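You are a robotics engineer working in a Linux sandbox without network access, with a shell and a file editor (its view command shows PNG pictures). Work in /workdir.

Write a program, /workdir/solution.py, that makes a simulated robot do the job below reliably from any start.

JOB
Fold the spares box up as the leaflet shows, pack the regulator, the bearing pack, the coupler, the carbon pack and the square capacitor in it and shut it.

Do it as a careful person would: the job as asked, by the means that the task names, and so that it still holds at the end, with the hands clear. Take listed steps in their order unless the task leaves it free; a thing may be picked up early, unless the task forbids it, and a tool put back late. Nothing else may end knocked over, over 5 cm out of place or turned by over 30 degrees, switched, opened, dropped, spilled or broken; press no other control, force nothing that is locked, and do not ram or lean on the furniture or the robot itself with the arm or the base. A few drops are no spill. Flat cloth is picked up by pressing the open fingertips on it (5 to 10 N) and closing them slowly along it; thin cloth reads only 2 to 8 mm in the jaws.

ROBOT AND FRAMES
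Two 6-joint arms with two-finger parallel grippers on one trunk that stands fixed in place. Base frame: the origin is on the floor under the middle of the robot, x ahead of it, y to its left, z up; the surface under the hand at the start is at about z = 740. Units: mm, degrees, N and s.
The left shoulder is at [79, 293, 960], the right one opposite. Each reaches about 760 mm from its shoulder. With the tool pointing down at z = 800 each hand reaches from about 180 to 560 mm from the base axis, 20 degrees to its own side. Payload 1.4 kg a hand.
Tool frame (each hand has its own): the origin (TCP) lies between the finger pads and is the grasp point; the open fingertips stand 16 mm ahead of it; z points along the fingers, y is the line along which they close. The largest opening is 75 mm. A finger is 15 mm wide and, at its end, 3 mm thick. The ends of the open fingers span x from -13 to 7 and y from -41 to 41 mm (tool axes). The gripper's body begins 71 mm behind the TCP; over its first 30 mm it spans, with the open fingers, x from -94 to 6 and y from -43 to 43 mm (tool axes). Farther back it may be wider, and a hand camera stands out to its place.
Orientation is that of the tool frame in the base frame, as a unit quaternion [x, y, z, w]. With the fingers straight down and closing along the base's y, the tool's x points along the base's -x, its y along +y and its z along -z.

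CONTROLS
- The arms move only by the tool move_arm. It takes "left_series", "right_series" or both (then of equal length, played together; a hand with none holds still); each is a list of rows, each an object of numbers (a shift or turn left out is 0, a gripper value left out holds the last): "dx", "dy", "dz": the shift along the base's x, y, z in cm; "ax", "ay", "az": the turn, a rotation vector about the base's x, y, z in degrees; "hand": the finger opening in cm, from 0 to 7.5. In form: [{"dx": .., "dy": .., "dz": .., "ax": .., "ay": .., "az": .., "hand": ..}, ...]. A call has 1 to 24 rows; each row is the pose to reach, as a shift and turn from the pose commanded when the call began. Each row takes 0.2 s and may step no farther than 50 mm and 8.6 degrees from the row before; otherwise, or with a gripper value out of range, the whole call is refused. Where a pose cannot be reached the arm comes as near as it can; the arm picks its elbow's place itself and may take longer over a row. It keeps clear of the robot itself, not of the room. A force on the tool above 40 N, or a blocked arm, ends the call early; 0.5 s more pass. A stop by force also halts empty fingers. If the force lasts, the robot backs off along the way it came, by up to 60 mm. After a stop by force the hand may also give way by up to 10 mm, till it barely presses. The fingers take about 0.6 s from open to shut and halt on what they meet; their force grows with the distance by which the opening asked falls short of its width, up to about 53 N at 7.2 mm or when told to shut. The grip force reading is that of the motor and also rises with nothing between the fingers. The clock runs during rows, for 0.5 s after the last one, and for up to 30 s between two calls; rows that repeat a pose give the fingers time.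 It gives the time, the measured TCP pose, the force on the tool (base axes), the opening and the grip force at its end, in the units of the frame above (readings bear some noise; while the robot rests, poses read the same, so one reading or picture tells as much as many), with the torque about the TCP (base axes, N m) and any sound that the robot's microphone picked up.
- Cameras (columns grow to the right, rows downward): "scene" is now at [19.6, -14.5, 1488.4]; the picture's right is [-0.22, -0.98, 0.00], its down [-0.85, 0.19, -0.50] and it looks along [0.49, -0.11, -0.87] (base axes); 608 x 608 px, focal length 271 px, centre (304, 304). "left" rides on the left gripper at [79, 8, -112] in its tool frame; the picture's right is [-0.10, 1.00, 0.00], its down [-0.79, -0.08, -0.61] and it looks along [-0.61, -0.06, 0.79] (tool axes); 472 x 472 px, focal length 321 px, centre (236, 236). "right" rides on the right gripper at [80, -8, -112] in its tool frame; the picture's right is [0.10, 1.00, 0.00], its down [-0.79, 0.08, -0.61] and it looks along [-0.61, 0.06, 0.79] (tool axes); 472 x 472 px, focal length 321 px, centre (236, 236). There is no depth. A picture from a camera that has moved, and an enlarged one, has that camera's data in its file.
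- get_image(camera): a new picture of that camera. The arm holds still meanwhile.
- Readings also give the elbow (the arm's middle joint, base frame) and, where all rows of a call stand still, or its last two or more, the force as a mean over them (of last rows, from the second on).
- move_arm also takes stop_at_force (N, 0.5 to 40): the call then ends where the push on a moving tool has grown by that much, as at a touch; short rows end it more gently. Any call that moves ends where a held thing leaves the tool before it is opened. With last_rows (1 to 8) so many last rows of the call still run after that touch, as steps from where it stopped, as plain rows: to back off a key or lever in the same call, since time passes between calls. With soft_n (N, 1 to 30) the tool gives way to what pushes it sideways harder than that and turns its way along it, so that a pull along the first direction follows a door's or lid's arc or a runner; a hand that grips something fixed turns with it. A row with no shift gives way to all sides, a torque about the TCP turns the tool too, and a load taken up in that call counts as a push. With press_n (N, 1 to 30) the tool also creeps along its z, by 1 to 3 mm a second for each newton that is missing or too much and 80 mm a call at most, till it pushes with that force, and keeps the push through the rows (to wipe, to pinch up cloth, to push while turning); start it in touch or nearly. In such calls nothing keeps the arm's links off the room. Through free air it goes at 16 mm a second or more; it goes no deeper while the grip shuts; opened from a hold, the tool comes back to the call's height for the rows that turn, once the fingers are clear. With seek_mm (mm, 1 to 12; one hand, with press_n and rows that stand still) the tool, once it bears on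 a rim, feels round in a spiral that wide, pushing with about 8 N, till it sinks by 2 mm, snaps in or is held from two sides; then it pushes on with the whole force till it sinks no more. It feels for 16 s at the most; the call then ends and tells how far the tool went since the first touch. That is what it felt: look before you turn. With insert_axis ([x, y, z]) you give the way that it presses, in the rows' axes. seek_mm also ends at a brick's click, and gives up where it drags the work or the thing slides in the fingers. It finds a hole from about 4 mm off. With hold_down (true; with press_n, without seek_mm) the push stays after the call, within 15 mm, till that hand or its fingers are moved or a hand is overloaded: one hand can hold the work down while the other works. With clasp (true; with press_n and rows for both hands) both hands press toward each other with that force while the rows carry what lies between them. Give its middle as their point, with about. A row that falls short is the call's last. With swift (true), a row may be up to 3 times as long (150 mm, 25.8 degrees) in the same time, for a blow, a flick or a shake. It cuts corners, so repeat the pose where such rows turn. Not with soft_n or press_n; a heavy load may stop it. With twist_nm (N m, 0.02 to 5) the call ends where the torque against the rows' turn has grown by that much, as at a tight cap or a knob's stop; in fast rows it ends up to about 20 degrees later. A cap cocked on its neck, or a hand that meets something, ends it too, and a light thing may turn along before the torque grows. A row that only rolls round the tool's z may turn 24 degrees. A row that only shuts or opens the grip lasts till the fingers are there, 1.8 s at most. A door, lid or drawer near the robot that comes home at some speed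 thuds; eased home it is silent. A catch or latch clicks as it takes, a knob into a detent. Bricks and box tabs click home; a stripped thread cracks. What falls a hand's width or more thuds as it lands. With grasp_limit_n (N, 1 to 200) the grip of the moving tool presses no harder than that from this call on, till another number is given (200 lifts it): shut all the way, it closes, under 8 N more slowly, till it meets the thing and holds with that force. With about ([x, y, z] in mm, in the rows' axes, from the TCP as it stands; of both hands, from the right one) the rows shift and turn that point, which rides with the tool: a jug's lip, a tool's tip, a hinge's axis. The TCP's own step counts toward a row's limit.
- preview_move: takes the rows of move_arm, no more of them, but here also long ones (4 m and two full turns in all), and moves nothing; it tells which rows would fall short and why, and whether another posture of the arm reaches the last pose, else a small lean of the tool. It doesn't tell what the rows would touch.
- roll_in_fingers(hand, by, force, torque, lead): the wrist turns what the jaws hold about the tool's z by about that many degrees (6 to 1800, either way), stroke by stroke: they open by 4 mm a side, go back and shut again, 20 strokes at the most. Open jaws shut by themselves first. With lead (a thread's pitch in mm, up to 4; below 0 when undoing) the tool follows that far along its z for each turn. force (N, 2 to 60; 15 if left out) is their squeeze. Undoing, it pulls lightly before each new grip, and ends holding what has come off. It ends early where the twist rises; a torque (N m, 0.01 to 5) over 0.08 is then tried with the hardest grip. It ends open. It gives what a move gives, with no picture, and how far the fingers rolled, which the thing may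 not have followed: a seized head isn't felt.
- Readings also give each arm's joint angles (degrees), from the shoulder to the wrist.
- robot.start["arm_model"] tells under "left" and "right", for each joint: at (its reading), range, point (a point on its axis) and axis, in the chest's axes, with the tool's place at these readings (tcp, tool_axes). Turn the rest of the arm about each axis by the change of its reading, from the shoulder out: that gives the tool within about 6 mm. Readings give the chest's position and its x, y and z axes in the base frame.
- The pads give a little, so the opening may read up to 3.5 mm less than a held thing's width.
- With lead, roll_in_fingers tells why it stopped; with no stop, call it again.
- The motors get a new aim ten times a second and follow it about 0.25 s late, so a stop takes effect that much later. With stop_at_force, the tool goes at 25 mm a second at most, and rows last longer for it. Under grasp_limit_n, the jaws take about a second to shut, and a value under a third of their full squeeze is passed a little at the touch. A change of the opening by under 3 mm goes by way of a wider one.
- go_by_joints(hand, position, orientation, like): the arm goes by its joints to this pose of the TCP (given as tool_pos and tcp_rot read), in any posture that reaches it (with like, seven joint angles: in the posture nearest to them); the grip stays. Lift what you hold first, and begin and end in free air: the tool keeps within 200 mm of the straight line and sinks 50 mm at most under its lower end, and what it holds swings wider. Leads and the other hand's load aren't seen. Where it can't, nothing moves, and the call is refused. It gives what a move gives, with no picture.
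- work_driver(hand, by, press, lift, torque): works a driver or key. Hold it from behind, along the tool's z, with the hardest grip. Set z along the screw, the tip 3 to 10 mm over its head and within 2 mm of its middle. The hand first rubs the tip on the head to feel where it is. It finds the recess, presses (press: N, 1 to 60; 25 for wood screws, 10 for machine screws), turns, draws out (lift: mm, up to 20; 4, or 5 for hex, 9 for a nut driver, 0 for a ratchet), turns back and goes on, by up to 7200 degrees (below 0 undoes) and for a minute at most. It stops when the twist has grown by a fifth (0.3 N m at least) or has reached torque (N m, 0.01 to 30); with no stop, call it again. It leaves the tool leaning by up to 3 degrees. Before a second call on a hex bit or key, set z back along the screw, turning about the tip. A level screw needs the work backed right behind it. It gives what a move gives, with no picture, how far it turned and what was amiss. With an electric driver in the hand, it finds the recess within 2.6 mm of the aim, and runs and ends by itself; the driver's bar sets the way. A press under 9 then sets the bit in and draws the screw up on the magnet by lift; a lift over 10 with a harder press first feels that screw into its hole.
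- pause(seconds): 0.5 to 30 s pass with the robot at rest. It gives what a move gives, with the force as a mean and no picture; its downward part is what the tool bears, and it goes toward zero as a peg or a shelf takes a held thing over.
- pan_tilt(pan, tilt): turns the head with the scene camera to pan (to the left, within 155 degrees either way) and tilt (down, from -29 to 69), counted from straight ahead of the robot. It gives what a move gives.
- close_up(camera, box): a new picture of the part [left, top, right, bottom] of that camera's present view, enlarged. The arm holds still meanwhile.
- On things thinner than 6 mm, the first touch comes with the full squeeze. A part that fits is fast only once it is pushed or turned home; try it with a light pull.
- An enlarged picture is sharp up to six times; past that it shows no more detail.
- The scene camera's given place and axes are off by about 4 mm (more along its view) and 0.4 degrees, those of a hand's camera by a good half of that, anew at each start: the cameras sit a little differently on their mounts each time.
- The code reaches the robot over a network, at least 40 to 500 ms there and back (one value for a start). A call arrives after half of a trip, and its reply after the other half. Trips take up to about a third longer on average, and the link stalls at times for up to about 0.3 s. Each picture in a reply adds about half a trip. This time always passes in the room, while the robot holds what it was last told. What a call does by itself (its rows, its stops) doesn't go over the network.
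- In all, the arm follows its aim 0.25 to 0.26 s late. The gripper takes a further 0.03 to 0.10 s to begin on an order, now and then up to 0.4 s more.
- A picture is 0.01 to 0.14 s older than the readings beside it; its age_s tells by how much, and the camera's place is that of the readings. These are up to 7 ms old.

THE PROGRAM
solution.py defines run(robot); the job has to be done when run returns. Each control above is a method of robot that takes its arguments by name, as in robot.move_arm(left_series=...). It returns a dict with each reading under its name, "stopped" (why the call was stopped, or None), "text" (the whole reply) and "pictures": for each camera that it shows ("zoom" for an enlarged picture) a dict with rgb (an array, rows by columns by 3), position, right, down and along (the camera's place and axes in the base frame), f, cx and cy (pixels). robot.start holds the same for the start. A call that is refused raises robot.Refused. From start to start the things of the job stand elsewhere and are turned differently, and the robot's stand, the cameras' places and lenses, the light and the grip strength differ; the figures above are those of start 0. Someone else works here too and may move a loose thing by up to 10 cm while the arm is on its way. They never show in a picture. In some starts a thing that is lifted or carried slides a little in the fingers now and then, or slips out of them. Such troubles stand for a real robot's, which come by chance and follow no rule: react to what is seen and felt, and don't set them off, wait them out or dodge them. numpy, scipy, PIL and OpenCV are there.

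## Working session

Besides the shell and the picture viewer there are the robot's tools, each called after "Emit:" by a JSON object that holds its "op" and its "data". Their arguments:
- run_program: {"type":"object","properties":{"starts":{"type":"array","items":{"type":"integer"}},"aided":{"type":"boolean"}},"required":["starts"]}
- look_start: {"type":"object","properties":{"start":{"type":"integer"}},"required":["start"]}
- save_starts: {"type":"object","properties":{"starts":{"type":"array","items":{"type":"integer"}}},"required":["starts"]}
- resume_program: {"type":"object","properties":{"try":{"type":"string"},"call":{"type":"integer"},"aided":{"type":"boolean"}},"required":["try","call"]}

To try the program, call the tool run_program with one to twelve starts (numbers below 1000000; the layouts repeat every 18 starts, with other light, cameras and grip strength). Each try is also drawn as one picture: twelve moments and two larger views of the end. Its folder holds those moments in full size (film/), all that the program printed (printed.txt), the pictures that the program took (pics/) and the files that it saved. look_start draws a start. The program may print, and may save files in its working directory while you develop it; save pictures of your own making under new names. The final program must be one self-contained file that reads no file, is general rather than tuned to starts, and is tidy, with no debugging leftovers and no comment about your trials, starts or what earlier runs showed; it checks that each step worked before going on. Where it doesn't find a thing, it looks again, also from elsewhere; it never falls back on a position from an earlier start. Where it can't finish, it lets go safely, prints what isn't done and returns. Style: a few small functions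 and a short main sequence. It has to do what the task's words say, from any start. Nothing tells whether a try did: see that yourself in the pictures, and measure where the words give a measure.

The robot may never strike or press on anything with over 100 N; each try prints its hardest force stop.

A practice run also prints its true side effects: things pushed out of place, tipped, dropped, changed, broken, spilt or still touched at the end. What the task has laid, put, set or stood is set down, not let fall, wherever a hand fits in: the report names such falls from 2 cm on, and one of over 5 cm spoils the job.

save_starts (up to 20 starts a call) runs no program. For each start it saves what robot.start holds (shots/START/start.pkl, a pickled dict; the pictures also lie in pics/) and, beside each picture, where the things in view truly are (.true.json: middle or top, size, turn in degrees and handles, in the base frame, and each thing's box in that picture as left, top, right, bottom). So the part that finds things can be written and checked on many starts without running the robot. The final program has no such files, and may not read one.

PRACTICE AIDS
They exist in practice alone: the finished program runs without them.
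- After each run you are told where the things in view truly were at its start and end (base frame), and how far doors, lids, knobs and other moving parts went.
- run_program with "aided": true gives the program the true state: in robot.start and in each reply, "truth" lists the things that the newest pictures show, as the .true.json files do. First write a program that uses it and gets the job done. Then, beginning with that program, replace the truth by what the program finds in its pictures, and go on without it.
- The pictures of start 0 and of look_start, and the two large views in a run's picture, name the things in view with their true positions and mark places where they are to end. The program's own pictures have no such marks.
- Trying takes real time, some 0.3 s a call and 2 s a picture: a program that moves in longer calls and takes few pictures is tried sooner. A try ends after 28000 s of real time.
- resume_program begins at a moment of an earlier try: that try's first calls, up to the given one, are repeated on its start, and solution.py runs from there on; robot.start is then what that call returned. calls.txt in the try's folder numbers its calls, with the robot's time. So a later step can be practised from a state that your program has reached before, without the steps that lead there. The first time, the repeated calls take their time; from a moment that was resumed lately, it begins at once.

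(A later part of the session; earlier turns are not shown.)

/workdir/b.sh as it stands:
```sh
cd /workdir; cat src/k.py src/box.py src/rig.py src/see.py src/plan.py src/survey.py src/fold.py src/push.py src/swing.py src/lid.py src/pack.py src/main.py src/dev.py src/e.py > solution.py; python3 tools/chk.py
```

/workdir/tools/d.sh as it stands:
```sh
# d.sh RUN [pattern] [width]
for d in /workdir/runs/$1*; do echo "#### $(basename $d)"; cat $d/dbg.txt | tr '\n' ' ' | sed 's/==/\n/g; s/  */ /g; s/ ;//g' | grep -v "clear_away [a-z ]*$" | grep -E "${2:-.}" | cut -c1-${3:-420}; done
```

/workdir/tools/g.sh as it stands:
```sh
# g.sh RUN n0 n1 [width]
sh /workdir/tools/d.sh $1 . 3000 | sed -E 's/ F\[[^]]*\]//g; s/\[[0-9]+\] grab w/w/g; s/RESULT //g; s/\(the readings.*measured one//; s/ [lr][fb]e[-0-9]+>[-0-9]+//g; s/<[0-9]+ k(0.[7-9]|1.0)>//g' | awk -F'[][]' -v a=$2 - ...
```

```bash
cd /workdir; sh tools/g.sh 094_start43 860 950 1500; echo; echo -----; sh tools/g.sh 094_start44 745 800 1500; tail -5 runs/094_start44/dbg.txt | cut -c1-1200
```

```text
 [866] pack regulator [867] box [483, -96, 85] plan r10 le=48 tu=270 tw=8 ti=0 sh=10 | r20 le=48 ti=0 tu=285 go=2 h0.56 [ 2 -4 -1]; h0.54 [ 1 -2 3]; w46 w46 w46 h0.61 [-1 -3 1]; 
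 [882] pack regulator [883] box [483, -96, 85] plan r18 le=30 tu=0 tw=0 | r9 le=30 ti=0 tu=270 tw=0 go=0 h0.69 [ 6 -2 1]; h0.74 [ 5 -2 1]; w44 w44 w44 h0.56 [ 9 -4 0]; 
 [898] pack bearing pack [899] box [483, -97, 85] plan r20 le=12 tu=90 tw=0 | r9 le=12 ti=0 tu=270 tw=0 go=0 h0.46 [-5 -5 1]; h0.51 [-4 -6 1]; w0 the bearing pack is not in the jaws the bearing pack is not to be seen ATTEMPT Trouble('the bearing pack is not to be seen') [('pack_parts', 1946), ('handle', 1890), ('locate', 979)] [911] box [483, -97, 85] [920] box [480, -99, 66] [928] box [399, -159, 26] plan r10 le=22 tu=270 tw=0 go=0 | r8 le=22 tu=270 tw=0 go=0 | r13 le=22 tu=0 tw=0 go=0 | r10 le=22 tu=90 tw=0 go=0 | r10 le=22 tu=90 tw=0 go=0 
 [928] pack bearing pack [929] box [399, -159, 26] plan r20 le=12 tu=90 tw=0 | r9 le=12 ti=0 tu=270 tw=0 go=0 the bearing pack is not under the hand the bearing pack is not to be seen ATTEMPT Trouble('the bearing pack is not to be seen') [('pack_parts', 1946), ('handle', 1890), ('locate', 979)] [937] box [399, -159, 26] plan r9 le=22 tu=270 tw=0 go=0 | r8 le=22 tu=270 tw=0 go=0 | r13 le=22 tu=0 tw=0 go=0 | r10 le=22 tu=90 tw=0 go=0 | r10 le=22 tu=90 tw=0 go=0 
 [937] pack bearing pack [938] box [399, -159, 26] plan r20 le=12 tu=90 tw=0 | r9 le=12 ti=0 tu=270 tw=0 go=0 the bearing pack is not under the hand the bearing pack is not to be seen ATTEMPT Trouble('the bearing pack is not to be seen') [('pack_parts', 1946), ('handle', 1890), ('locate', 979)] [946] box [399, -159, 26] END pack_parts FINAL bw:24 fw:90 iw:97 lbe:85 lfe:90 llw:97 ls:90 l:-2 lf:70 rbe:86 rfe:90 rlw:91 rs:89 wt:82 

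-----
 [759] squeeze left lid wing plan r17 pe=162 al=-12 fl=0 sk=0 75/83 74/83 58/91 55/94 52/101 46/110 41/117 36/125 32/130 28/138 23/149 20/158 [781] box [322, -291, -26] bw=24 llw=95 'NoneType' object is not subscriptable ATTEMPT TypeError("'NoneType' object is not subscriptable") [('arrange', 1415), ('better_place', 1396), ('planner', 1831)] [782] box [322, -291, -26] 'NoneType' object is not subscriptable ATTEMPT TypeError("'NoneType' object is not subscriptable") [('arrange', 1415), ('better_place', 1396), ('planner', 1831)] [783] box [322, -291, -26] 'NoneType' object is not subscriptable ATTEMPT TypeError("'NoneType' object is not subscriptable") [('arrange', 1415), ('better_place', 1396), ('planner', 1831)] [784] box [322, -291, -26] END pack_parts FINAL bw:24 fw:89 iw:95 lbe:86 lfe:90 llw:95 ls:91 l:-2 lf:63 rbe:88 rfe:90 rlw:94 rs:89 wt:84 
'NoneType' object is not subscriptable
ATTEMPT TypeError("'NoneType' object is not subscriptable") [('arrange', 1415), ('better_place', 1396), ('planner', 1831)] ; [784] RESULT  box [322, -291, -26] 
END pack_parts

FINAL bw:24 fw:89 iw:95 lbe:86 lfe:90 llw:95 ls:91 l:-2 lf:63 rbe:88 rfe:90 rlw:94 rs:89 wt:84
```

```bash
cd /workdir; cat src/survey.py src/swing.py
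```

```text
def grid(low, high, cell, height=TABLE):
    x, y = np.mgrid[low[0]:high[0]:cell, low[1]:high[1]:cell]
    return np.dstack([x, y, np.full(x.shape, height)])


def seen_on(view, state, points):
    """The logarithms of the colours that a picture shows at a grid of points, and where it shows any."""
    pixels = view.project(state, points)
    return np.log(sample(view.smooth, pixels, 0) + 8), sample(view.covered, pixels, 1) == 0


def opened(mask, size):
    return cv2.morphologyEx(mask.astype(np.uint8), cv2.MORPH_OPEN, np.ones((size, size))) > 0


def largest(mask):
    labels = cv2.connectedComponents(mask.astype(np.uint8))[1]
    return mask & (labels == np.bincount(labels[mask], minlength=1).argmax())


def inwards(mask):
    return cv2.distanceTransform(mask.astype(np.uint8), cv2.DIST_L2, 5)


CELL = 4
MAP = grid((-200, -1000), (1200, 1000), CELL)


def cells_of(points):
    cell = np.clip(np.round((points - MAP[0, 0])[..., :2] / CELL), 0, np.subtract(MAP.shape[:2], 1)).astype(int)
    return cell[..., 0], cell[..., 1]


class Room:
    """The table as the head sees it: its near edge, its walls, the card, and whatever else stands on it."""

    def __init__(self, view, state):
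        colour, self.known = seen_on(view, state, MAP)
        red, green, blue = cv2.GaussianBlur(colour, (0, 0), 1).transpose(2, 0, 1)
        near = self.known & (MAP[..., 0] > 200) & (np.hypot(MAP[..., 0], MAP[..., 1]) < 800)
        bare = near & (red - green < np.quantile((red - green)[near], 0.2))
        redder, browner = (shade - np.median(shade[bare]) for shade in (red - green, red - blue))
        seeds = 1 * opened(abs(redder) < 0.045, 3) + 2 * opened(abs(redder) > 0.08, 2)
        regions = cv2.watershed(np.exp(colour).clip(0, 255).astype(np.uint8), np.where(self.known, seeds, 2).astype(np.int32))
        self.bare = opened(regions == 1, 3)
        self.square_up(MAP[opened(self.bare, 7) & (MAP[..., 0] > PLATE[1][0])])
        self.card = largest(opened(self.known & (browner > 0.3) & (self.inside_edge(MAP) > 8) & (self.off_walls(MAP) > 8), 3))
        self.open = (cv2.GaussianBlur((self.bare | self.card) * 1.0, (0, 0), 35 / CELL) > 0.3) & (self.inside_edge(MAP) > 0)
        self.parts, self.clear = {}, np.full(self.bare.shape, 999.0)

    def square_up(self, cells):
        """Find the rectangle whose sides the bare table follows farthest."""
        ways = rot(Z, np.arange(0, 360, 0.5)) @ X
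        ahead = cells[::2] @ ways.T
        ends = np.sort(ahead, axis=0)[-8]
        length = (ahead > ends - 12).sum(0) * 2 * CELL**2 / 12
        sides = np.arange(0, 720, 180) + length.reshape(4, -1).sum(0).argmax()
        front = sides[ends[sides].argmin()]
        self.edge = ways[front], ends[front]
        self.walls = [(ways[i], ends[i]) for i in sides if i != front and length[i] > 300]

    def chart(self, covered):
        """Note how far each cell is from the things that must be left alone."""
        taken = opened(self.known & ~self.bare & ~covered & (self.inside_edge(MAP) > 12) & (self.off_walls(MAP) > 12), 5)
        self.clear = CELL * (inwards(~taken) - inwards(taken))

    def inside_edge(self, points):
        return self.edge[1] - points @ self.edge[0]

    def off_walls(self, points):
        return np.min([end - points @ way for way, end in self.walls + [(Z, 3000)]], axis=0)

    def distance(self, points):
        """The distance to the walls and to other things, taken to rise at 60 degrees from where they are seen to begin."""
        return np.minimum(self.off_walls(points) + 5, 0.87 * self.clear[cells_of(points)] + 0.5 * (points[..., 2] - TABLE))

    def things(self):
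        parts = list(self.parts.values())
        return (np.array([part.centre for part in parts]),
                np.array([np.hypot(*part.size[:2]) / 2 - 4 for part in parts])) if parts else None


def find_blank(room):
    """The place and turn at which the flat blank covers the most card and the least bare table."""
    found, worth = [], (room.card * 1.0 - room.bare).astype(np.float32)
    for yaw in np.arange(-180, 180, 2) + heading(room.edge[0]) % 360:
        shape = panel_at(grid((-340, -340), (341, 341), CELL) @ rot(Z, yaw)) >= 0
        cover = cv2.filter2D(worth, -1, shape.astype(np.float32), borderType=cv2.BORDER_CONSTANT)
        found.append((cover.max(), *MAP.reshape(-1, 3)[cover.argmax(), :2], yaw))
    return max(found)[1:]


# The parts in their order: length, width and height of the body, colour, and place in the box.
Kind = namedtuple("Kind", "size colour berth")
KINDS = {"regulator": Kind((44, 44, 21), "white", (-44, 41)), "bearing pack": Kind((40, 40, 18), "blue", (-46, -31)),
         "coupler": Kind((40, 40, 17), "black", (2, 5)), "carbon pack": Kind((50, 28, 20), "green", (45, -33)),
         "square capacitor": Kind((38, 20, 28), "black", (48, 43))}
Part = namedtuple("Part", "centre yaw size score", defaults=(1,))


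def corners_of(name, part):
    ring = polar(0.5, np.arange(0, 360, 15)) if name == "coupler" else span(-0.5, 0.5, -0.5, 0.5)
    return part.centre + np.array([(x, y, z) for x, y in ring for z in (-0.5, 0.5)]) * part.size @ rot(Z, part.yaw).T


def likeness(colour, cell, tint):
    """How much each cell of a map looks like a part of this colour, from 0 to 1."""
    red, green, blue = colour.transpose(2, 0, 1)
    ground = cv2.medianBlur((colour * 45).astype(np.uint8), int(60 / cell) * 2 + 1) / 45
    lighter, grey = green - ground[..., 1], np.interp(np.ptp(colour, axis=2), (0.3, 0.42), (1, 0))
    plain = {"white": np.interp(lighter, (0.05, 0.2), (0, 1)) * grey, "black": np.interp(lighter, (-0.45, -0.2), (1, 0)) * grey}
    if tint in plain:
        return plain[tint]
    greener = green - red - np.maximum(ground[..., 1] - ground[..., 0], 0.05)
    hue = np.minimum(blue - green - 0.12, blue - red - 0.15) if tint == "blue" else np.minimum(greener, green - blue + 0.15)
    hue = np.interp(hue, (0.08, 0.2), (0, 1))
    return np.maximum(hue, sum(plain.values()) * (inwards(~opened(hue > 0.5, int(6 / cell))) < 15 / cell))


def edge_ways(image, strong):
    """For each cell, how sharp an edge runs there, split by the way that it faces."""
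    dx, dy = np.gradient(np.atleast_3d(image), axis=(0, 1))
    ways = np.dstack([(dx * dx - dy * dy).sum(2), 2 * (dx * dy).sum(2)])
    return ways / (np.linalg.norm(ways, axis=2, keepdims=True) + strong**2)


def stencil(name, part, eye, cell, half):
    """What a part looks like in a level map through its middle: the edges of its outline and top, and its colour inside but not around."""
    sight = corners_of(name, part) - eye
    spots = (eye + sight * (part.centre[2] - eye[2]) / sight[:, 2:] - part.centre)[:, 1::-1] / cell + half
    shape, top = (cv2.fillConvexPoly(np.zeros((2 * half + 1,) * 2), cv2.convexHull(np.int32(corners * 16)), 1, shift=4)
                  for corners in (spots, spots[1::2]))
    edges, around = edge_ways(cv2.GaussianBlur(np.dstack([shape, top]), (0, 0), 1), 0.3), (shape == 0) & (inwards(shape == 0) < 7 / cell)
    lit = top if KINDS[name].colour == "white" else shape
    return np.dstack([edges / np.linalg.norm(edges, axis=2).sum(), lit / lit.sum() - around / around.sum()])


def sightings(rig, view, name, about, radius, cell=1.0):
    """The places near a point of the table where a part may lie, the best fit first."""
    size, half, slack = KINDS[name].size, int(52 / cell), int(20 / cell)
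    points = grid(about - radius - 78, about + radius + 78, cell, TABLE + size[2] / 2)
    colour, known = seen_on(view, rig.state, points)
    marks = np.dstack([edge_ways(colour, 0.06), likeness(colour, cell, KINDS[name].colour)]) * known[..., None]
    blobs = cv2.GaussianBlur(marks[..., 2], (0, 0), 11 / cell) - cv2.GaussianBlur(marks[..., 2], (0, 0), 24 / cell)
    blobs *= (np.linalg.norm((points - about)[..., :2], axis=2) < radius) & (rig.room.open & (rig.room.clear > 0))[cells_of(points)]
    for part in (part for key, part in rig.room.parts.items() if key != name):
        blobs *= np.linalg.norm(points - part.centre, axis=2) > 22
    peaks = np.argwhere((blobs == cv2.dilate(blobs, np.ones((slack, slack)))) & (blobs > 0.1))
    found, eye = [], view.pose(rig.state)[0]
    for i, j in peaks:
        near, fits = marks[i - half - slack:i + half + slack + 1, j - half - slack:j + half + slack + 1].astype(np.float32), []
        for yaw in [0] if name == "coupler" else range(0, 90 if size[0] == size[1] else 180, int(4 * cell)):
            shape = stencil(name, Part(points[i, j], yaw, size), eye, cell, half).astype(np.float32)
            _, score, _, (dj, di) = cv2.minMaxLoc(cv2.matchTemplate(near, shape, cv2.TM_CCORR))
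            fits.append(Part(points[i + di - slack, j + dj - slack], yaw, size, score / 2))
        found.append(best(fits))
    return sorted(found, key=lambda part: -part.score)


def lookout(side, spot):
    """A high pose from which a hand's camera sees a spot on the table."""
    way = (spot - BASE[side]) * (1, 1, 0)
    short = np.linalg.norm(way) - np.clip(np.linalg.norm(way) - 130, 290, 470)
    axes = leaning(side, spot, np.degrees(np.arctan2(short + 80, 330)) - 20) @ rot(Z, heading(way)) @ DOWN
    return Step(spot - short * unit(way) + 200 * Z, axes, 75)


def lookouts(rig):
    """Pictures of the table in reach: from the head, then from each hand and the head as the arms swing about."""
    reach = MAP[rig.room.bare & (np.min([np.linalg.norm(MAP - BASE[side], axis=2) for side in HANDS], axis=0) < 800)
                & (MAP[..., 0] > PLATE[1][0])]
    yield scene_view(rig, reach)
    for side, pan in product(HANDS, (-25, 25)):
        pose = lookout(side, BASE[side] + rot(Z, pan) @ X * 500)
        if ease(rig, side, [pose], card_spots(rig.state)) > 0:
            travel(rig, side, pose)
            views = hand_view(rig, side), scene_view(rig, reach)
            park(rig, side)
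            yield from views


def closer_look(rig, view, name, spot):
    """The fits of a part near a spot, unless another part of its colour fits better there."""
    view = scene_view(rig, spot[None]) if view.camera == "scene" else view
    fits = {key: sightings(rig, view, key, spot, 25) for key in KINDS if KINDS[key].colour == KINDS[name].colour}
    return [part for part in fits[name] if part.score > best(sum(fits.values(), [])).score - 0.03]


def locate(rig, name):
    """Find a part anywhere on the table. Near where it was last seen, less likeness will do."""
    for view in lookouts(rig):
        found = [part for rough in sightings(rig, view, name, np.array([450, 0, TABLE]), 680, 2.5)[:3] if rough.score > 0.25
                 for part in closer_look(rig, view, name, rough.centre)]
        [note(rig, f"{name[:3]} {part.score:.2f}", part=(name, part)) for part in sorted(found, key=lambda p: -p.score)[:1]]
        last = rig.room.parts.get(name)
        found = [part._replace(score=part.score + 0.12 * bool(last and np.linalg.norm(part.centre - last.centre) < 110)) for part in found]
        if found and best(found).score > 0.45:
            rig.room.parts[name] = best(found)
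            return
    raise Trouble(f"the {name} is not to be seen")


def find_box(rig, name):
    """Find the box wherever there is card on the table, however it is turned."""
    card = MAP[Room(picture(rig, "scene"), rig.state).card]
    middle = on_panels(placed(rig.state, 0 * Z), SPOT_PANEL, SPOTS).mean(0)
    places = [(*(card.mean(0) - rot(Z, yaw) @ middle)[:2], yaw) for yaw in rig.state[2] + np.arange(-150, 181, 30) if len(card)]
    priors = [unsettled(rig, placed(rig.state, place), name, 25) for place in places]
    if not priors or estimate(rig, [scene_view(rig, np.r_[card + 40 * (X + Y), card - 40 * (X + Y)])], priors) < 0.4:
        raise Trouble("the box is not to be seen")


def survey(rig):
    """Draw the arms back and find the table, the blank and the parts."""
    for side, pan in zip(HANDS, (-5, -45)):
        rig.move(side, [parked(side, pan)], 40)
    for _ in range(2):
        rig.overview = picture(rig, "scene")
        rig.room = Room(rig.overview, rig.state)
        park(rig, *HANDS)
    rig.state[PLACE] = find_blank(rig.room)
    for name in reversed(KINDS):
        locate(rig, name)
    covered = CELL * inwards(panel_at((MAP - (*rig.state[:2], 0)) @ rot(Z, rig.state[2])) < 0) < 14
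    rig.room.chart(covered | (cdist(MAP.reshape(-1, 3), rig.room.things()[0]).min(1) < 48).reshape(covered.shape))
    if estimate(rig, [box_view(rig)]) < 0.35:
        raise Trouble("the blank is not to be seen")


def calibrate(rig):
    """Let each hand look at the blank from afar and from close by, to learn how far it is from where it reads."""
    for side in HANDS:
        views = [picture(rig, side)]
        travel(rig, side, lookout(side, panel_frames(rig.state)["floor"][1]))
        rig.arms[side].camera_shift = camera_shift(views + [hand_view(rig, side), View(rig, side, rig.robot.start["pictures"][side])])
        estimate(rig, [hand_view(rig, side)])
        for rolls in ((-60, -30), (30, 60)):
            plan = plans(rig, rig.state, hold_path, dict(HOLDS, y=(-110, -50), roll=rolls), sides=[side])[0]
            travel(rig, side, raised(plan.path(rig.state)[0][0], 50)._replace(width=75))
            estimate(rig, [hand_view(rig, side)])
        park(rig, side)
        note(rig, f"{rig.state[ERROR[side]]} {rig.state[MOUNT[side]]} {rig.arms[side].camera_shift}")


def pinch_path(state, side, name, moves, along, flip, skew):
    """Pinch a standing wall between its ears, carry it through some moves (each a turn and a shift), and let go at the last."""
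    wide, slopes = np.cos(np.radians(flip)), 35 * np.tan(np.radians([np.maximum(0, -skew), 43 + skew]))
    at = stance(state, name, wide * np.clip(wide * along, slopes[0] - 56, 56 - slopes[1]), flip, skew)
    out = polar(40, state[ANGLE[name]])[0]
    down = [at((out, 80), 0, 45), at((out, 15), 0, 45), at((out / 2, 13), 0, 22), at((0, 13), 0, 0)]

    def carried(step, R, t):
        return step._replace(tip=step.tip @ R.T + t, axes=R @ step.axes)
    up = [at((0, 13), 0, 0), at((2, 15), 0, 40), at((2, 80), 0, 40)]
    return down, [carried(down[-1], *move) for move in moves], [carried(step, *moves[-1]) for step in up]


def tipping(state, name, angle):
    """The move of the tray that folds a crease to this angle while its flap stays on the table."""
    (R, t), (S, s) = (panel_frames(with_angles(state, {name: a}))[name] for a in (0, angle))
    return R @ S.T, t - R @ S.T @ s


PINCHES = dict(along=(-55, -25, 0, 25, 55), flip=(0, 180), skew=(0, 10, 18, -10, -20, -30))


def sliding(state, place):
    """The moves that take the box step by step to another place."""
    R, t = panel_frames(state)["floor"]
    frames = [panel_frames(between)["floor"] for between in np.linspace(state, placed(state, place), 7)]
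    return [(S @ R.T, s - S @ R.T @ t + up * Z) for (S, s), up in zip(frames + frames[-1:], [6] * 7 + [0])]


def upright_sides(state):
    return [wall for wall in SIDES if state[ANGLE[wall]] > 55]


def pinches(rig, state, moves):
    return [plan for wall in upright_sides(state)
            for plan in plans(rig, state, partial(pinch_path, name=wall, moves=moves), PINCHES, TRAY)]


def slide(rig, stop):
    plan = best(pinches(rig, rig.state, sliding(rig.state, stop)))
    down, along, up = approach(rig, plan)
    rig.move(plan.side, down, 12, grip=30, rest=2)
    rig.move(plan.side, along, 12, grip=30, rest=2)
    rig.state[PLACE] = stop
    rig.move(plan.side, up, 12, grip=30)
    review(rig)


PLACES = np.array(list(product(range(265, 561, 20), range(-320, 321, 20), range(-25, 246, 10))), float)


def placed(state, place):
    return np.r_[place, state[3:]]


def apart(places, place):
    return np.linalg.norm((places - place) * (1, 1, 2), axis=-1)


def box_room(rig, places):
    """The least room that the box would have at some places, to the things about it and before it would tip off the table."""
    middle = places * (1, 1, 0)
    flat, risen = (on_panels(placed(state, 0 * Z), RIM_PANEL[::5], RIM_POINT[::5]) for state in (lying(rig.state), rig.state))
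    spots = np.c_[flat[:, :2], risen[:, 2]] @ rot(Z, -places[..., 2]) + middle[..., None, :]
    gaps = [np.linalg.norm((spots - part.centre)[..., :2], axis=-1) - np.hypot(*part.size[:2]) / 2 - 10
            for name, part in rig.room.parts.items() if name not in rig.packed]
    gaps = np.min([rig.room.distance(spots * (1, 1, 0) + TABLE * Z) - 15, to_robot(spots) - 20, *gaps], axis=(0, -1))
    return np.min([gaps, rig.room.inside_edge(spots.mean(-2)) - 70, rig.room.inside_edge(middle) - 55], axis=0)


def route(rig, start, end, stops, legs=3):
    """The stops on a way for the box from one place to another, each made with one pinch. Empty if there is none."""
    state, least = placed(rig.state, start), min(0, box_room(rig, start)) - 3
    stops = np.r_[[end], stops[np.argsort(apart(stops, start) ** 2 * (legs - 1) + apart(stops, end) ** 2)[:400 * (legs > 1)]]]
    clear = np.min([box_room(rig, np.linspace(place, stops, 7)) for place in (start, end)], axis=(0, 1)) > least
    for stop in stops[clear][:13:4]:
        if best(pinches(rig, state, sliding(state, stop))).score > 0:
            rest = route(rig, stop, end, stops, legs - 1) if apart(stop, end) else []
            if rest or not apart(stop, end):
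                return [stop] + rest
    return []


def better_place(rig, planner, score):
    """The route to the place for the box that best combines more ease for some work with a short way there."""
    here, places, tried = rig.state[PLACE], PLACES[box_room(rig, PLACES) > 0], set()
    hopes = np.minimum(10, max(score, -50) + apart(places, here))
    while upright_sides(rig.state) and np.any(better := hopes > max(score + 3, -4)):
        i = np.argmax(hopes - apart(places, here) / 50 + 99 * better)
        if i not in tried:
            tried.add(i)
            hopes = np.minimum(hopes, max(worst(planner(placed(rig.state, places[i]))), -50) + apart(places, places[i]))
        elif way := route(rig, here, places[i], places):
            return way
        else:
            hopes[apart(places, places[i]) < 30] = -99
    return []


def arrange(rig, planner):
    """Slide the box to where some work is easy, unless it is easy enough here, and give the plans for that work."""
    team = planner(rig.state)
    for enough in (3, -1, -1, -1):
        if worst(team) >= enough:
            break
        way = better_place(rig, planner, worst(team))
        for stop in way:
            slide(rig, stop)
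        if not way and worst(team) < -3:
            with ignoring(rig, *KINDS):
                way = better_place(rig, planner, worst(team))
            clear_table(rig, way)
        team = planner(rig.state)
    show(*team)
    if worst(team) < -8:
        raise Trouble("there is no room for the hands")
    return team


def bow_planner(rig, name, peak):
    """A planner for taking the tray by a side and tipping it onto a flat flap."""
    def planner(state):
        moves = [tipping(state, name, peak * share) for share in np.sin(np.linspace(0, np.pi, 9))]
        swung = on_panels(state, SPOT_PANEL, SPOTS)[SPOTS @ PANELS[name][1] < -150] @ moves[4][0].T + moves[4][1]
        card = swung, -15 if name == "front wall" else -50
        R, t = panel_frames(state)["floor"]
        room = min(swing_room(with_angles(state, {name: 25}), moves), rig.room.inside_edge(t + R @ PANELS[name][1] * 170))
        return [best(plan._replace(score=min(plan.score, ease(rig, plan.side, plan.path(state)[1][4:5], card), room))
                     for plan in pinches(rig, state, moves))]
    return planner


def swing_room(state, moves):
    spots = on_panels(state, SPOT_PANEL, SPOTS)
    stops = np.array([spots @ R.T + t for R, t in moves])
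    return to_robot(np.linspace(stops[:-1], stops[1:], 8)).min() - 20


def bow(rig, name, peak):
    plan, = arrange(rig, bow_planner(rig, name, peak))
    down, tip, up = approach(rig, plan)
    rig.move(plan.side, down, 12, rest=3)
    rig.move(plan.side, [step._replace(force=-4 * Z) for step in tip[:5]], 10, rest=25)
    tell(rig, "tipped", plan.side)
    rig.move(plan.side, tip[5:] + up, 14)
    look_over(rig, name)


def look_over(rig, name):
    """Take a hand to where its camera sees a flap well."""
    R, t = panel_frames(rig.state)[name]
    spot = R @ middle_of(name) + t
    side = max(HANDS, key=lambda side: min(0, ease(rig, side, [lookout(side, spot)])) + np.linalg.norm(spot - BASE[side]) / 100)
    park(rig, other(side))
    travel(rig, side, lookout(side, spot))


def raise_path(state, side, **how):
    """A leaning finger goes under the front wall and raises it."""
    at, start = partial(stance(state, "front wall", **how), finger=1), state[ANGLE["front wall"]]
    top = state[ANGLE["wall top"]] + state[ANGLE["inner wall"]]
    rise = []
    for angle in np.linspace(start, 84, 6):
        corner = polar(50, angle)
        up = max(5, corner[1] * 0.66)
        ends = [corner * min(1, up / corner[1]), corner, corner + polar(54, angle + top)]
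        rise.append((max(x - (z - up) * np.tan(np.radians(LEAN)) for x, z in ends) + 2, up))
    clear = max(50, (polar(50, start) + polar(54, start + top))[0]) + 12
    return ([at((clear + 10, 80), LEAN, 75)], [at(place, LEAN, 75) for place in [(clear, 8)] + rise],
            [at(place, LEAN, 75) for place in ((45, 35), (85, 60), (90, 100))])


def snap_path(state, side, **how):
    """One finger goes under the straight front panels, the other pins the front wall, and they turn up what lies beyond."""
    at, clear = stance(state, "front wall", **how), polar(104, state[ANGLE["front wall"]])[0] + 12

    def bent(slope, lean, gap, press):
        return at(polar(31, slope + 3), lean, gap - 4, -1, polar(press, 0.7 * slope - 90), gap)
    return ([at((clear + 10, 80), LEAN, 75, 1)],
            [at((clear, 7), LEAN, 75, 1), at((70, 7), LEAN, 75, 1), at((50, 9), 46, 60, 1), at((37, 11), 38, 45, 1)],
            [bent(40, 38, 17, 0), bent(34, 32, 20, 4), bent(28, 25, 23, 7), bent(21, 19, 26, 9)],
            [bent(12, 12, 28, 11), bent(0, 0, 30, 15), bent(0, -13, 28, 17), bent(0, -24, 26, 17), bent(0, -34, 22, 17)],
            let_go(at, (31, CARD / 2), -34))


def roll_path(state, side, **how):
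    """One finger raises the front wall, the other turns the inner wall down behind it, and the jaws press it home."""
    at, (above, rise, _) = partial(stance(state, "front wall", **how), finger=1), raise_path(state, side, **how)
    rise += [at((4, 34), LEAN, 48), at((4, 34), 34, 48), at((4, 33), 22, 46)]
    over = [at((3, 28), 15, 44), at((3, 22), 11, 42), at((3, 16), 7, 34), at((2, 14), 2, 27)]
    home = [at((x, 16), lean, width, force=(0, -5), gap=max(width, 10))
            for x, lean, width in ((8, -10, 29), (8, -10, 22), (8, -10, 16), (8, -10, 10), (8, -10, 0), (2, 0, 0), (1, 4, 0))]
    settle = [at((2, up), 0, 0, force=(0, -press), gap=10) for up, press in ((16, 5), (8, 20))]
    return above, rise, over, home, settle, [at((12, 12), 0, 36), at((16, 30), 0, 56), at((16, 110), 0, 56)]


LEAN = 48
ROLLS = dict(along=(-10, 10), flip=(0, 180), skew=(0, 12, -12, 24, -24))
FLOOR_HOLDS = dict(HOLDS, y=(-10, 15))


def snap(rig, name):
    work, hold = arrange(rig, with_hold(rig, snap_path, dict(ROLLS, skew=(0, 6, -7, -14, -22)), NAMES, FLOOR_HOLDS))
    with held_down(rig, hold):
        _, under, bend, over, leave = approach(rig, work)
        rig.guide(work.side, under, most=8, lift=5)
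        roll_flap(rig, work.side, bend)
    park(rig, hold.side)
    roll_flap(rig, work.side, over)
    rig.robot.pause(seconds=8)
    rig.move(work.side, leave, 20)
    return {"front wall": 10, name: 60}


def raise_wall(rig, name):
    work, hold = arrange(rig, with_hold(rig, raise_path, ROLLS, NAMES, FLOOR_HOLDS))
    with held_down(rig, hold):
        _, rise, leave = approach(rig, work)
        rig.guide(work.side, rise, most=14, lift=7)
        rig.move(work.side, leave, 15)


def roll_wall(rig, name):
    work, hold = arrange(rig, with_hold(rig, roll_path, ROLLS, NAMES, FLOOR_HOLDS, stages=2))
    with held_down(rig, hold):
        _, rise, over, home, settle, leave = approach(rig, work)
        force = rig.guide(work.side, rise, most=14, lift=7)
    park(rig, hold.side)
    rig.guide(work.side, [step._replace(force=force) for step in over], most=16, lift=2)
    for _ in range(3):
        for step in home:
            rig.move(work.side, [step], 8, grip=30, rest=2)
            tell(rig, "home", work.side)
        rig.move(work.side, settle, 8, grip=8, rest=5)
        tell(rig, "soft", work.side)
        if rig.clicks >= 2:
            rig.state = with_angles(rig.state, FRONT)
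            break
    rig.move(work.side, leave, 15)
    return FRONT
```

```bash
cd /workdir; python3 - <<'E'
import json
last=None
for l in open('runs/094_start43/log.jsonl'):
    d=json.loads(l)
    for t in d.get('truth',[]):
        if t['name']=='bearing pack':
            c=(tuple(t['centre']),t.get('yaw'),t.get('tilt'))
            if c!=last or d['n']>895: print(d['n'],d['call'],c)
            last=c
E
cat tools/w.py; python3 tools/w.py 094_start43 899 911 4 380
```

```text
1 move_arm ((478.0, 105.0, 749.0), -82.0, 0)
90 move_arm ((480.0, 100.0, 749.0), -69.0, 0)
91 move_arm ((481.0, 99.0, 837.0), -70.0, 1)
92 move_arm ((420.0, 134.0, 1098.0), -68.0, 24)
93 move_arm ((459.0, 115.0, 835.0), -65.0, 0)
94 move_arm ((460.0, 115.0, 749.0), -65.0, 0)
104 move_arm ((461.0, 113.0, 749.0), -66.0, 0)
105 move_arm ((436.0, 103.0, 832.0), -66.0, 0)
106 move_arm ((437.0, 125.0, 831.0), -48.0, 1)
107 move_arm ((454.0, 142.0, 750.0), -49.0, 2)
108 move_arm ((454.0, 142.0, 749.0), -49.0, 0)
455 move_arm ((455.0, 143.0, 749.0), -49.0, 0)
456 move_arm ((436.0, 126.0, 831.0), -49.0, 1)
457 move_arm ((468.0, -437.0, 1182.0), -139.0, 25)
458 move_arm ((-142.0, -707.0, 942.0), 83.0, 9)
459 move_arm ((-175.0, -677.0, 823.0), 75.0, 3)
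460 move_arm ((-199.0, -673.0, 750.0), 76.0, 2)
461 move_arm ((-199.0, -673.0, 749.0), 75.0, 0)
896 move_arm ((-199.0, -673.0, 749.0), 75.0, 0)
897 get_image ((-199.0, -673.0, 749.0), 75.0, 0)
898 move_arm ((-199.0, -673.0, 749.0), 75.0, 0)
899 close_up ((-199.0, -673.0, 749.0), 75.0, 0)
900 move_arm ((-199.0, -673.0, 749.0), 75.0, 0)
901 move_arm ((-199.0, -673.0, 749.0), 75.0, 0)
902 get_image ((-199.0, -673.0, 749.0), 75.0, 0)
903 move_arm ((-199.0, -673.0, 749.0), 75.0, 0)
904 get_image ((-199.0, -673.0, 749.0), 75.0, 0)
905 move_arm ((-162.0, -593.0, 749.0), 76.0, 0)
906 move_arm ((-162.0, -593.0, 749.0), 76.0, 0)
907 move_arm ((-162.0, -593.0, 749.0), 76.0, 0)
908 move_arm ((-162.0, -593.0, 749.0), 76.0, 0)
909 move_arm ((-162.0, -593.0, 749.0), 76.0, 0)
910 close_up ((-162.0, -593.0, 749.0), 76.0, 0)
911 close_up ((-162.0, -593.0, 749.0), 76.0, 0)
912 move_arm ((-162.0, -593.0, 749.0), 76.0, 0)
913 move_arm ((-162.0, -593.0, 749.0), 76.0, 0)
914 get_image ((-162.0, -593.0, 749.0), 76.0, 0)
915 move_arm ((-162.0, -593.0, 749.0), 76.0, 0)
916 move_arm ((-162.0, -593.0, 749.0), 76.0, 0)
917 move_arm ((-162.0, -593.0, 749.0), 76.0, 0)
918 get_image ((-162.0, -593.0, 749.0), 76.0, 0)
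919 move_arm ((-162.0, -593.0, 749.0), 76.0, 0)
920 close_up ((-162.0, -593.0, 749.0), 76.0, 0)
921 move_arm ((-162.0, -593.0, 749.0), 76.0, 0)
922 get_image ((-162.0, -593.0, 749.0), 76.0, 0)
923 move_arm ((-162.0, -593.0, 749.0), 76.0, 0)
924 move_arm ((-162.0, -593.0, 749.0), 76.0, 0)
925 move_arm ((-162.0, -593.0, 749.0), 76.0, 0)
926 get_image ((-162.0, -593.0, 749.0), 76.0, 0)
927 move_arm ((-162.0, -593.0, 749.0), 76.0, 0)
928 close_up ((-162.0, -593.0, 749.0), 76.0, 0)
929 close_up ((-162.0, -593.0, 749.0), 76.0, 0)
930 move_arm ((-162.0, -593.0, 749.0), 76.0, 0)
931 move_arm ((-162.0, -593.0, 749.0), 76.0, 0)
932 get_image ((-162.0, -593.0, 749.0), 76.0, 0)
933 move_arm ((-162.0, -593.0, 749.0), 76.0, 0)
934 move_arm ((-162.0, -593.0, 749.0), 76.0, 0)
935 move_arm ((-162.0, -593.0, 749.0), 76.0, 0)
936 close_up ((-162.0, -593.0, 749.0), 76.0, 0)
937 close_up ((-162.0, -593.0, 749.0), 76.0, 0)
938 close_up ((-162.0, -593.0, 749.0), 76.0, 0)
939 move_arm ((-162.0, -593.0, 749.0), 76.0, 0)
940 move_arm ((-162.0, -593.0, 749.0), 76.0, 0)
941 get_image ((-162.0, -593.0, 749.0), 76.0, 0)
942 move_arm ((-162.0, -593.0, 749.0), 76.0, 0)
943 move_arm ((-162.0, -593.0, 749.0), 76.0, 0)
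944 move_arm ((-162.0, -593.0, 749.0), 76.0, 0)
945 close_up ((-162.0, -593.0, 749.0), 76.0, 0)
946 close_up ((-162.0, -593.0, 749.0), 76.0, 0)
# w.py RUN n0 n1 [cols size] : montage of recorded views
import sys,glob,pickle,cv2,numpy as np
def views(run):
    f=open(glob.glob(f'/workdir/runs/{run}*')[0]+'/views.pkl','rb')
    try:
        while 1: yield pickle.load(f)
    except EOFError: pass
def montage(ims,cols,size,labels=()):
    ims=[cv2.resize(i,(size,size),interpolation=cv2.INTER_AREA) for i in ims]
    for i,l in zip(ims,labels): cv2.putText(i,l,(3,13),0,.45,(255,0,0),1)
    ims+=[ims[0]*0]*(-len(ims)%cols); cv2.imwrite('/workdir/view/a.png',np.vstack([np.hstack(ims[i:i+cols]) for i in range(0,len(ims),cols)])[...,::-1])
if __name__=='__main__':
    a=sys.argv[1:]; V=[v for v in views(a[0]) if int(a[1])<=v['n']<=int(a[2])]
    montage([cv2.imdecode(v['pic']['rgb'],1) for v in V],int(a[3]),int(a[4]),[f"{v['n']} {v['camera']} {v['tag']}" for v in V])
```

View /workdir/view/a.png

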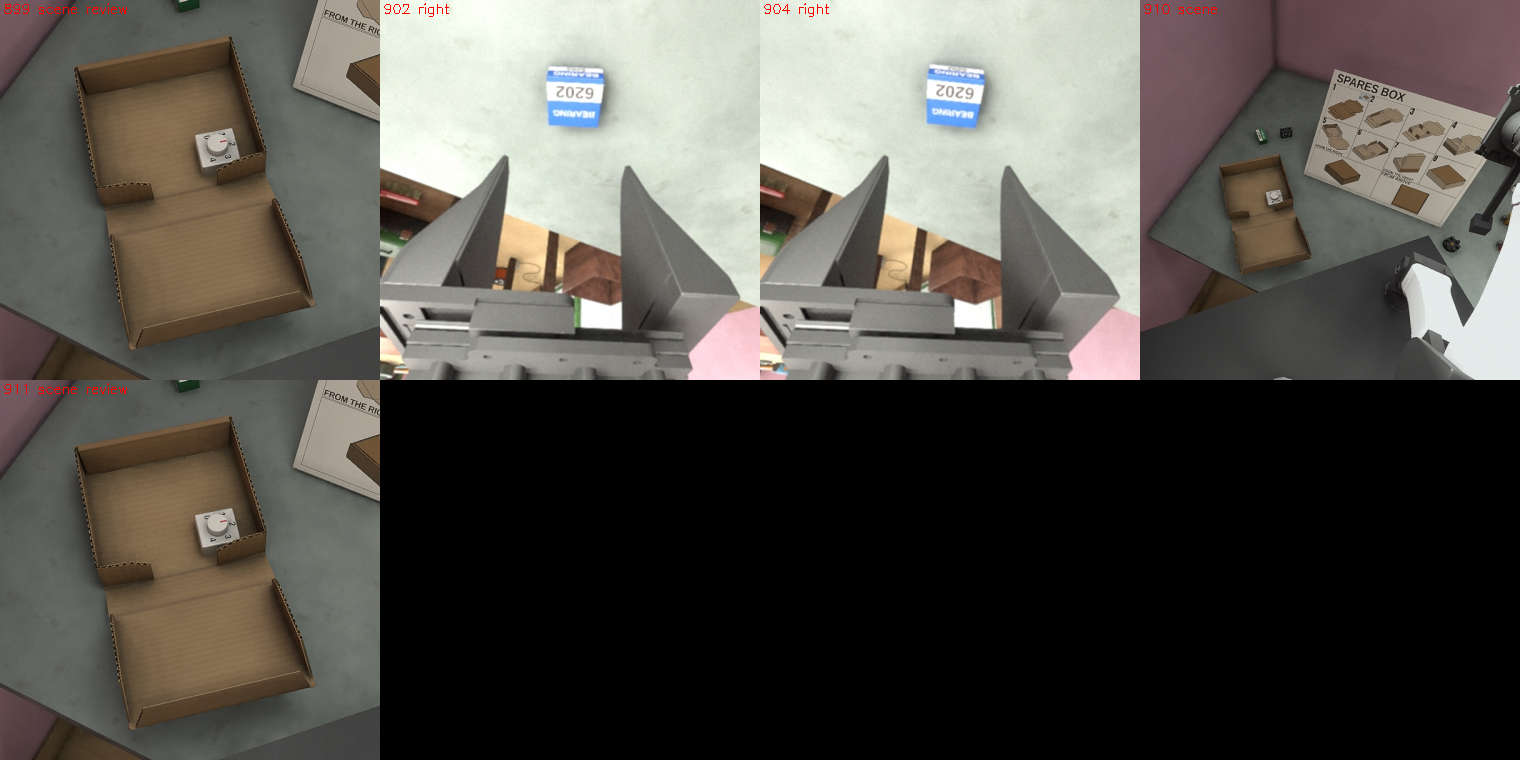

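```bash
cd /workdir; cat tools/off.py; cat tools/r.sh; sh tools/g.sh 094_start63 60 358 1300
```

```text
import glob,pickle,time,sys,os
exec(open('/workdir/solution.py').read())
OFFLINE=True; os.chdir('/tmp')
def load(run,n):
    class R: start={'truth':[]}; Refused=Exception
    return begin(R,(run,n))
def room(s):
    st,r,state=pickle.load(open('/workdir/tools/rooms.pkl','rb'))[s]
    class R: start=st
    rig=Rig(R); rig.room=Room.__new__(Room); rig.room.__dict__=r; r['parts']={k:Part(*v) for k,v in r['parts'].items()}; rig.state[:17]=state[:17]; rig.overview=View(rig,'scene',st['pictures']['scene']) if 'pictures' in st else type('V',(),dict(eye=np.array([20,-15,1488.]))); return rig
UV=lambda p:(int((p[0]+p[1])/2**.5),int((p[0]-p[1])/2**.5))
def why(rig,state,plan,beside=None,stages=9):
    st=sum(plan.path(state)[:stages],[]); q,sl,w,f=postures(plan.side,st); c,r=balls(plan.side,q,w); d=(rig.room.distance(c)-r)[:,:-4]; A=lambda d:'%d@%s'%(d.min(),','.join(map(str,np.unravel_index(d.argmin(),d.shape))))
    return f"{plan.side[0]}{plan.score:.0f} {[int(v) for v in plan.path.keywords.values() if isinstance(v,float)]} slack{A(np.minimum(q-Q_LOW,Q_HIGH-q))}/{sl.min():.0f} room{A(d)} plate{A(off_plate(c,r))} table{A(3*(c[:,4:,2]-TABLE-r[4:]+5))}"+(' mate'+A((cdist(c.reshape(-1,3),beside[0])-beside[1]).min(1).reshape(len(q),-1)-r) if beside else '')
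# r.sh RUN CALL STAGE LAST [extra python] : set up a resume
d=$(ls -d /workdir/runs/$1* | head -1); c=$(python3 - <<E
import json
c=None
for l in open('$d/log.jsonl'):
    d=json.loads(l)
    if d['n']<=$2 and d.get('clock'): c=d['clock']
print(c)
E
)
sed -i '/^SAVED/,$d' /workdir/src/e.py; echo "SAVED=('$(basename $d)',$2,$3); LAST=$4" >> /workdir/src/e.py; echo "$5" >> /workdir/src/e.py; sh /workdir/b.sh; grep "^ *$2\b" $d/calls.txt | cut -c1-80; echo clock $c
 [68] raise_side left side plan r14 al=-25 fl=180 sk=13 61/4 61/9 60/16 59/26 57/34 52/42 45/16 [94] box [270, -163, 172] ls=16 
 [94] raise_side left side plan r12 pe=152 al=0 fl=180 sk=20 <97 k1.0 ls16>26> 75/16 75/16 69/17 65/17 62/24 59/31 58/37 54/43 51/47 50/53 47/57 left side: the right arm was stopped: stopped in row 3 (right hand): the force on the tool passed its limit at 40 N  <115 k0.9 ls26>34> [115] box [258, -160, 173] ls=26 
 [115] raise_side left side plan r-1 pe=152 al=50 fl=180 sk=20 75/0 75/0 68/0 59/0 56/2 56/9 52/10 48/10 47/10 43/10 43/10 39/10 [138] box [259, -158, 173] ls=10 
 [138] raise_side left side plan r11 al=25 fl=180 sk=20 58/15 57/21 57/28 56/37 54/46 52/55 45/58 <169 k1.0 ls27>37> [169] box [261, -158, 173] ls=27 
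 [169] raise_side left side plan r-3 pe=152 al=25 fl=180 sk=20 <172 k1.0 ls27>38> 75/4 75/4 60/0 57/0 56/5 53/12 49/12 49/12 48/12 41/12 38/12 33/12 <193 k0.9 ls12>24> [193] box [266, -154, 173] ls=12 
 [193] raise_side left side plan r6 pe=152 al=50 fl=180 sk=20 <196 k0.9 ls12>4> 75/12 75/12 73/13 73/13 72/17 71/25 70/32 68/40 66/47 62/55 57/61 52/66 [217] box [270, -148, 172] ls=36 
 [217] raise_side left side plan r1 pe=152 al=50 fl=180 sk=20 74/6 74/6 59/3 57/0 57/7 53/13 49/13 45/13 43/13 38/13 33/13 29/13 [239] box [269, -148, 173] ls=13 
 [239] raise_side left side plan r6 pe=152 al=-25 fl=180 sk=20 75/13 75/13 67/13 63/14 62/18 62/24 61/31 59/39 58/46 56/52 52/58 49/64 [262] box [262, -146, 173] ls=33 
 [262] raise_side left side 
 [262] clear_away carbon pack plan r-1 pe=152 al=50 fl=180 sk=20 75/-1 75/-1 65/-1 58/-1 56/-1 52/-1 52/-1 48/-1 47/-1 44/-1 40/-1 35/-1 [285] box [261, -145, 174] ls=12 
 [285] raise_side left side plan r4 pe=152 al=50 fl=180 sk=13 74/12 74/12 72/12 69/13 68/18 67/24 66/31 65/39 62/46 58/52 53/58 50/62 [308] box [256, -142, 174] ls=32 
 [308] raise_side left side 
 [308] clear_away carbon pack plan r-7 pe=152 al=50 fl=180 sk=20 75/-1 75/-1 63/-1 58/-1 56/-1 53/-1 52/-1 48/-1 46/-1 45/-1 40/-1 36/-1 [330] box [255, -142, 174] ls=12 
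 [330] raise_side left side 
 [330] clear_away carbon pack plan r3 pe=152 al=50 fl=180 sk=20 75/-1 74/-1 68/-1 67/-1 67/-1 66/-1 65/-1 64/-1 62/-1 59/-1 55/-1 52/-1 [355] box [251, -141, 175] ls=35 the left side does not stay folded ATTEMPT Trouble('the left side does not stay folded') [('attempt', 1959), ('fold_sides', 1912), ('fold', 1863)] [356] box [251, -141, 175] 
 [356] raise_side left side 
 [356] clear_away carbon pack plan r-17 pe=152 al=0 fl=180 sk=20 left side: there is no room for the hands [357] box [251, -141, 175] 
 [357] raise_side left side 
 [357] clear_away carbon pack plan r-15 pe=152 al=0 fl=180 sk=20 left side: there is no room for the hands [358] box [251, -141, 175] 
 [358] raise_side left side 
 [358] clear_away carbon pack plan r-15 pe=152 al=0 fl=180 sk=20 left side: there is no room for the hands [359] box [251, -141, 175] 
```

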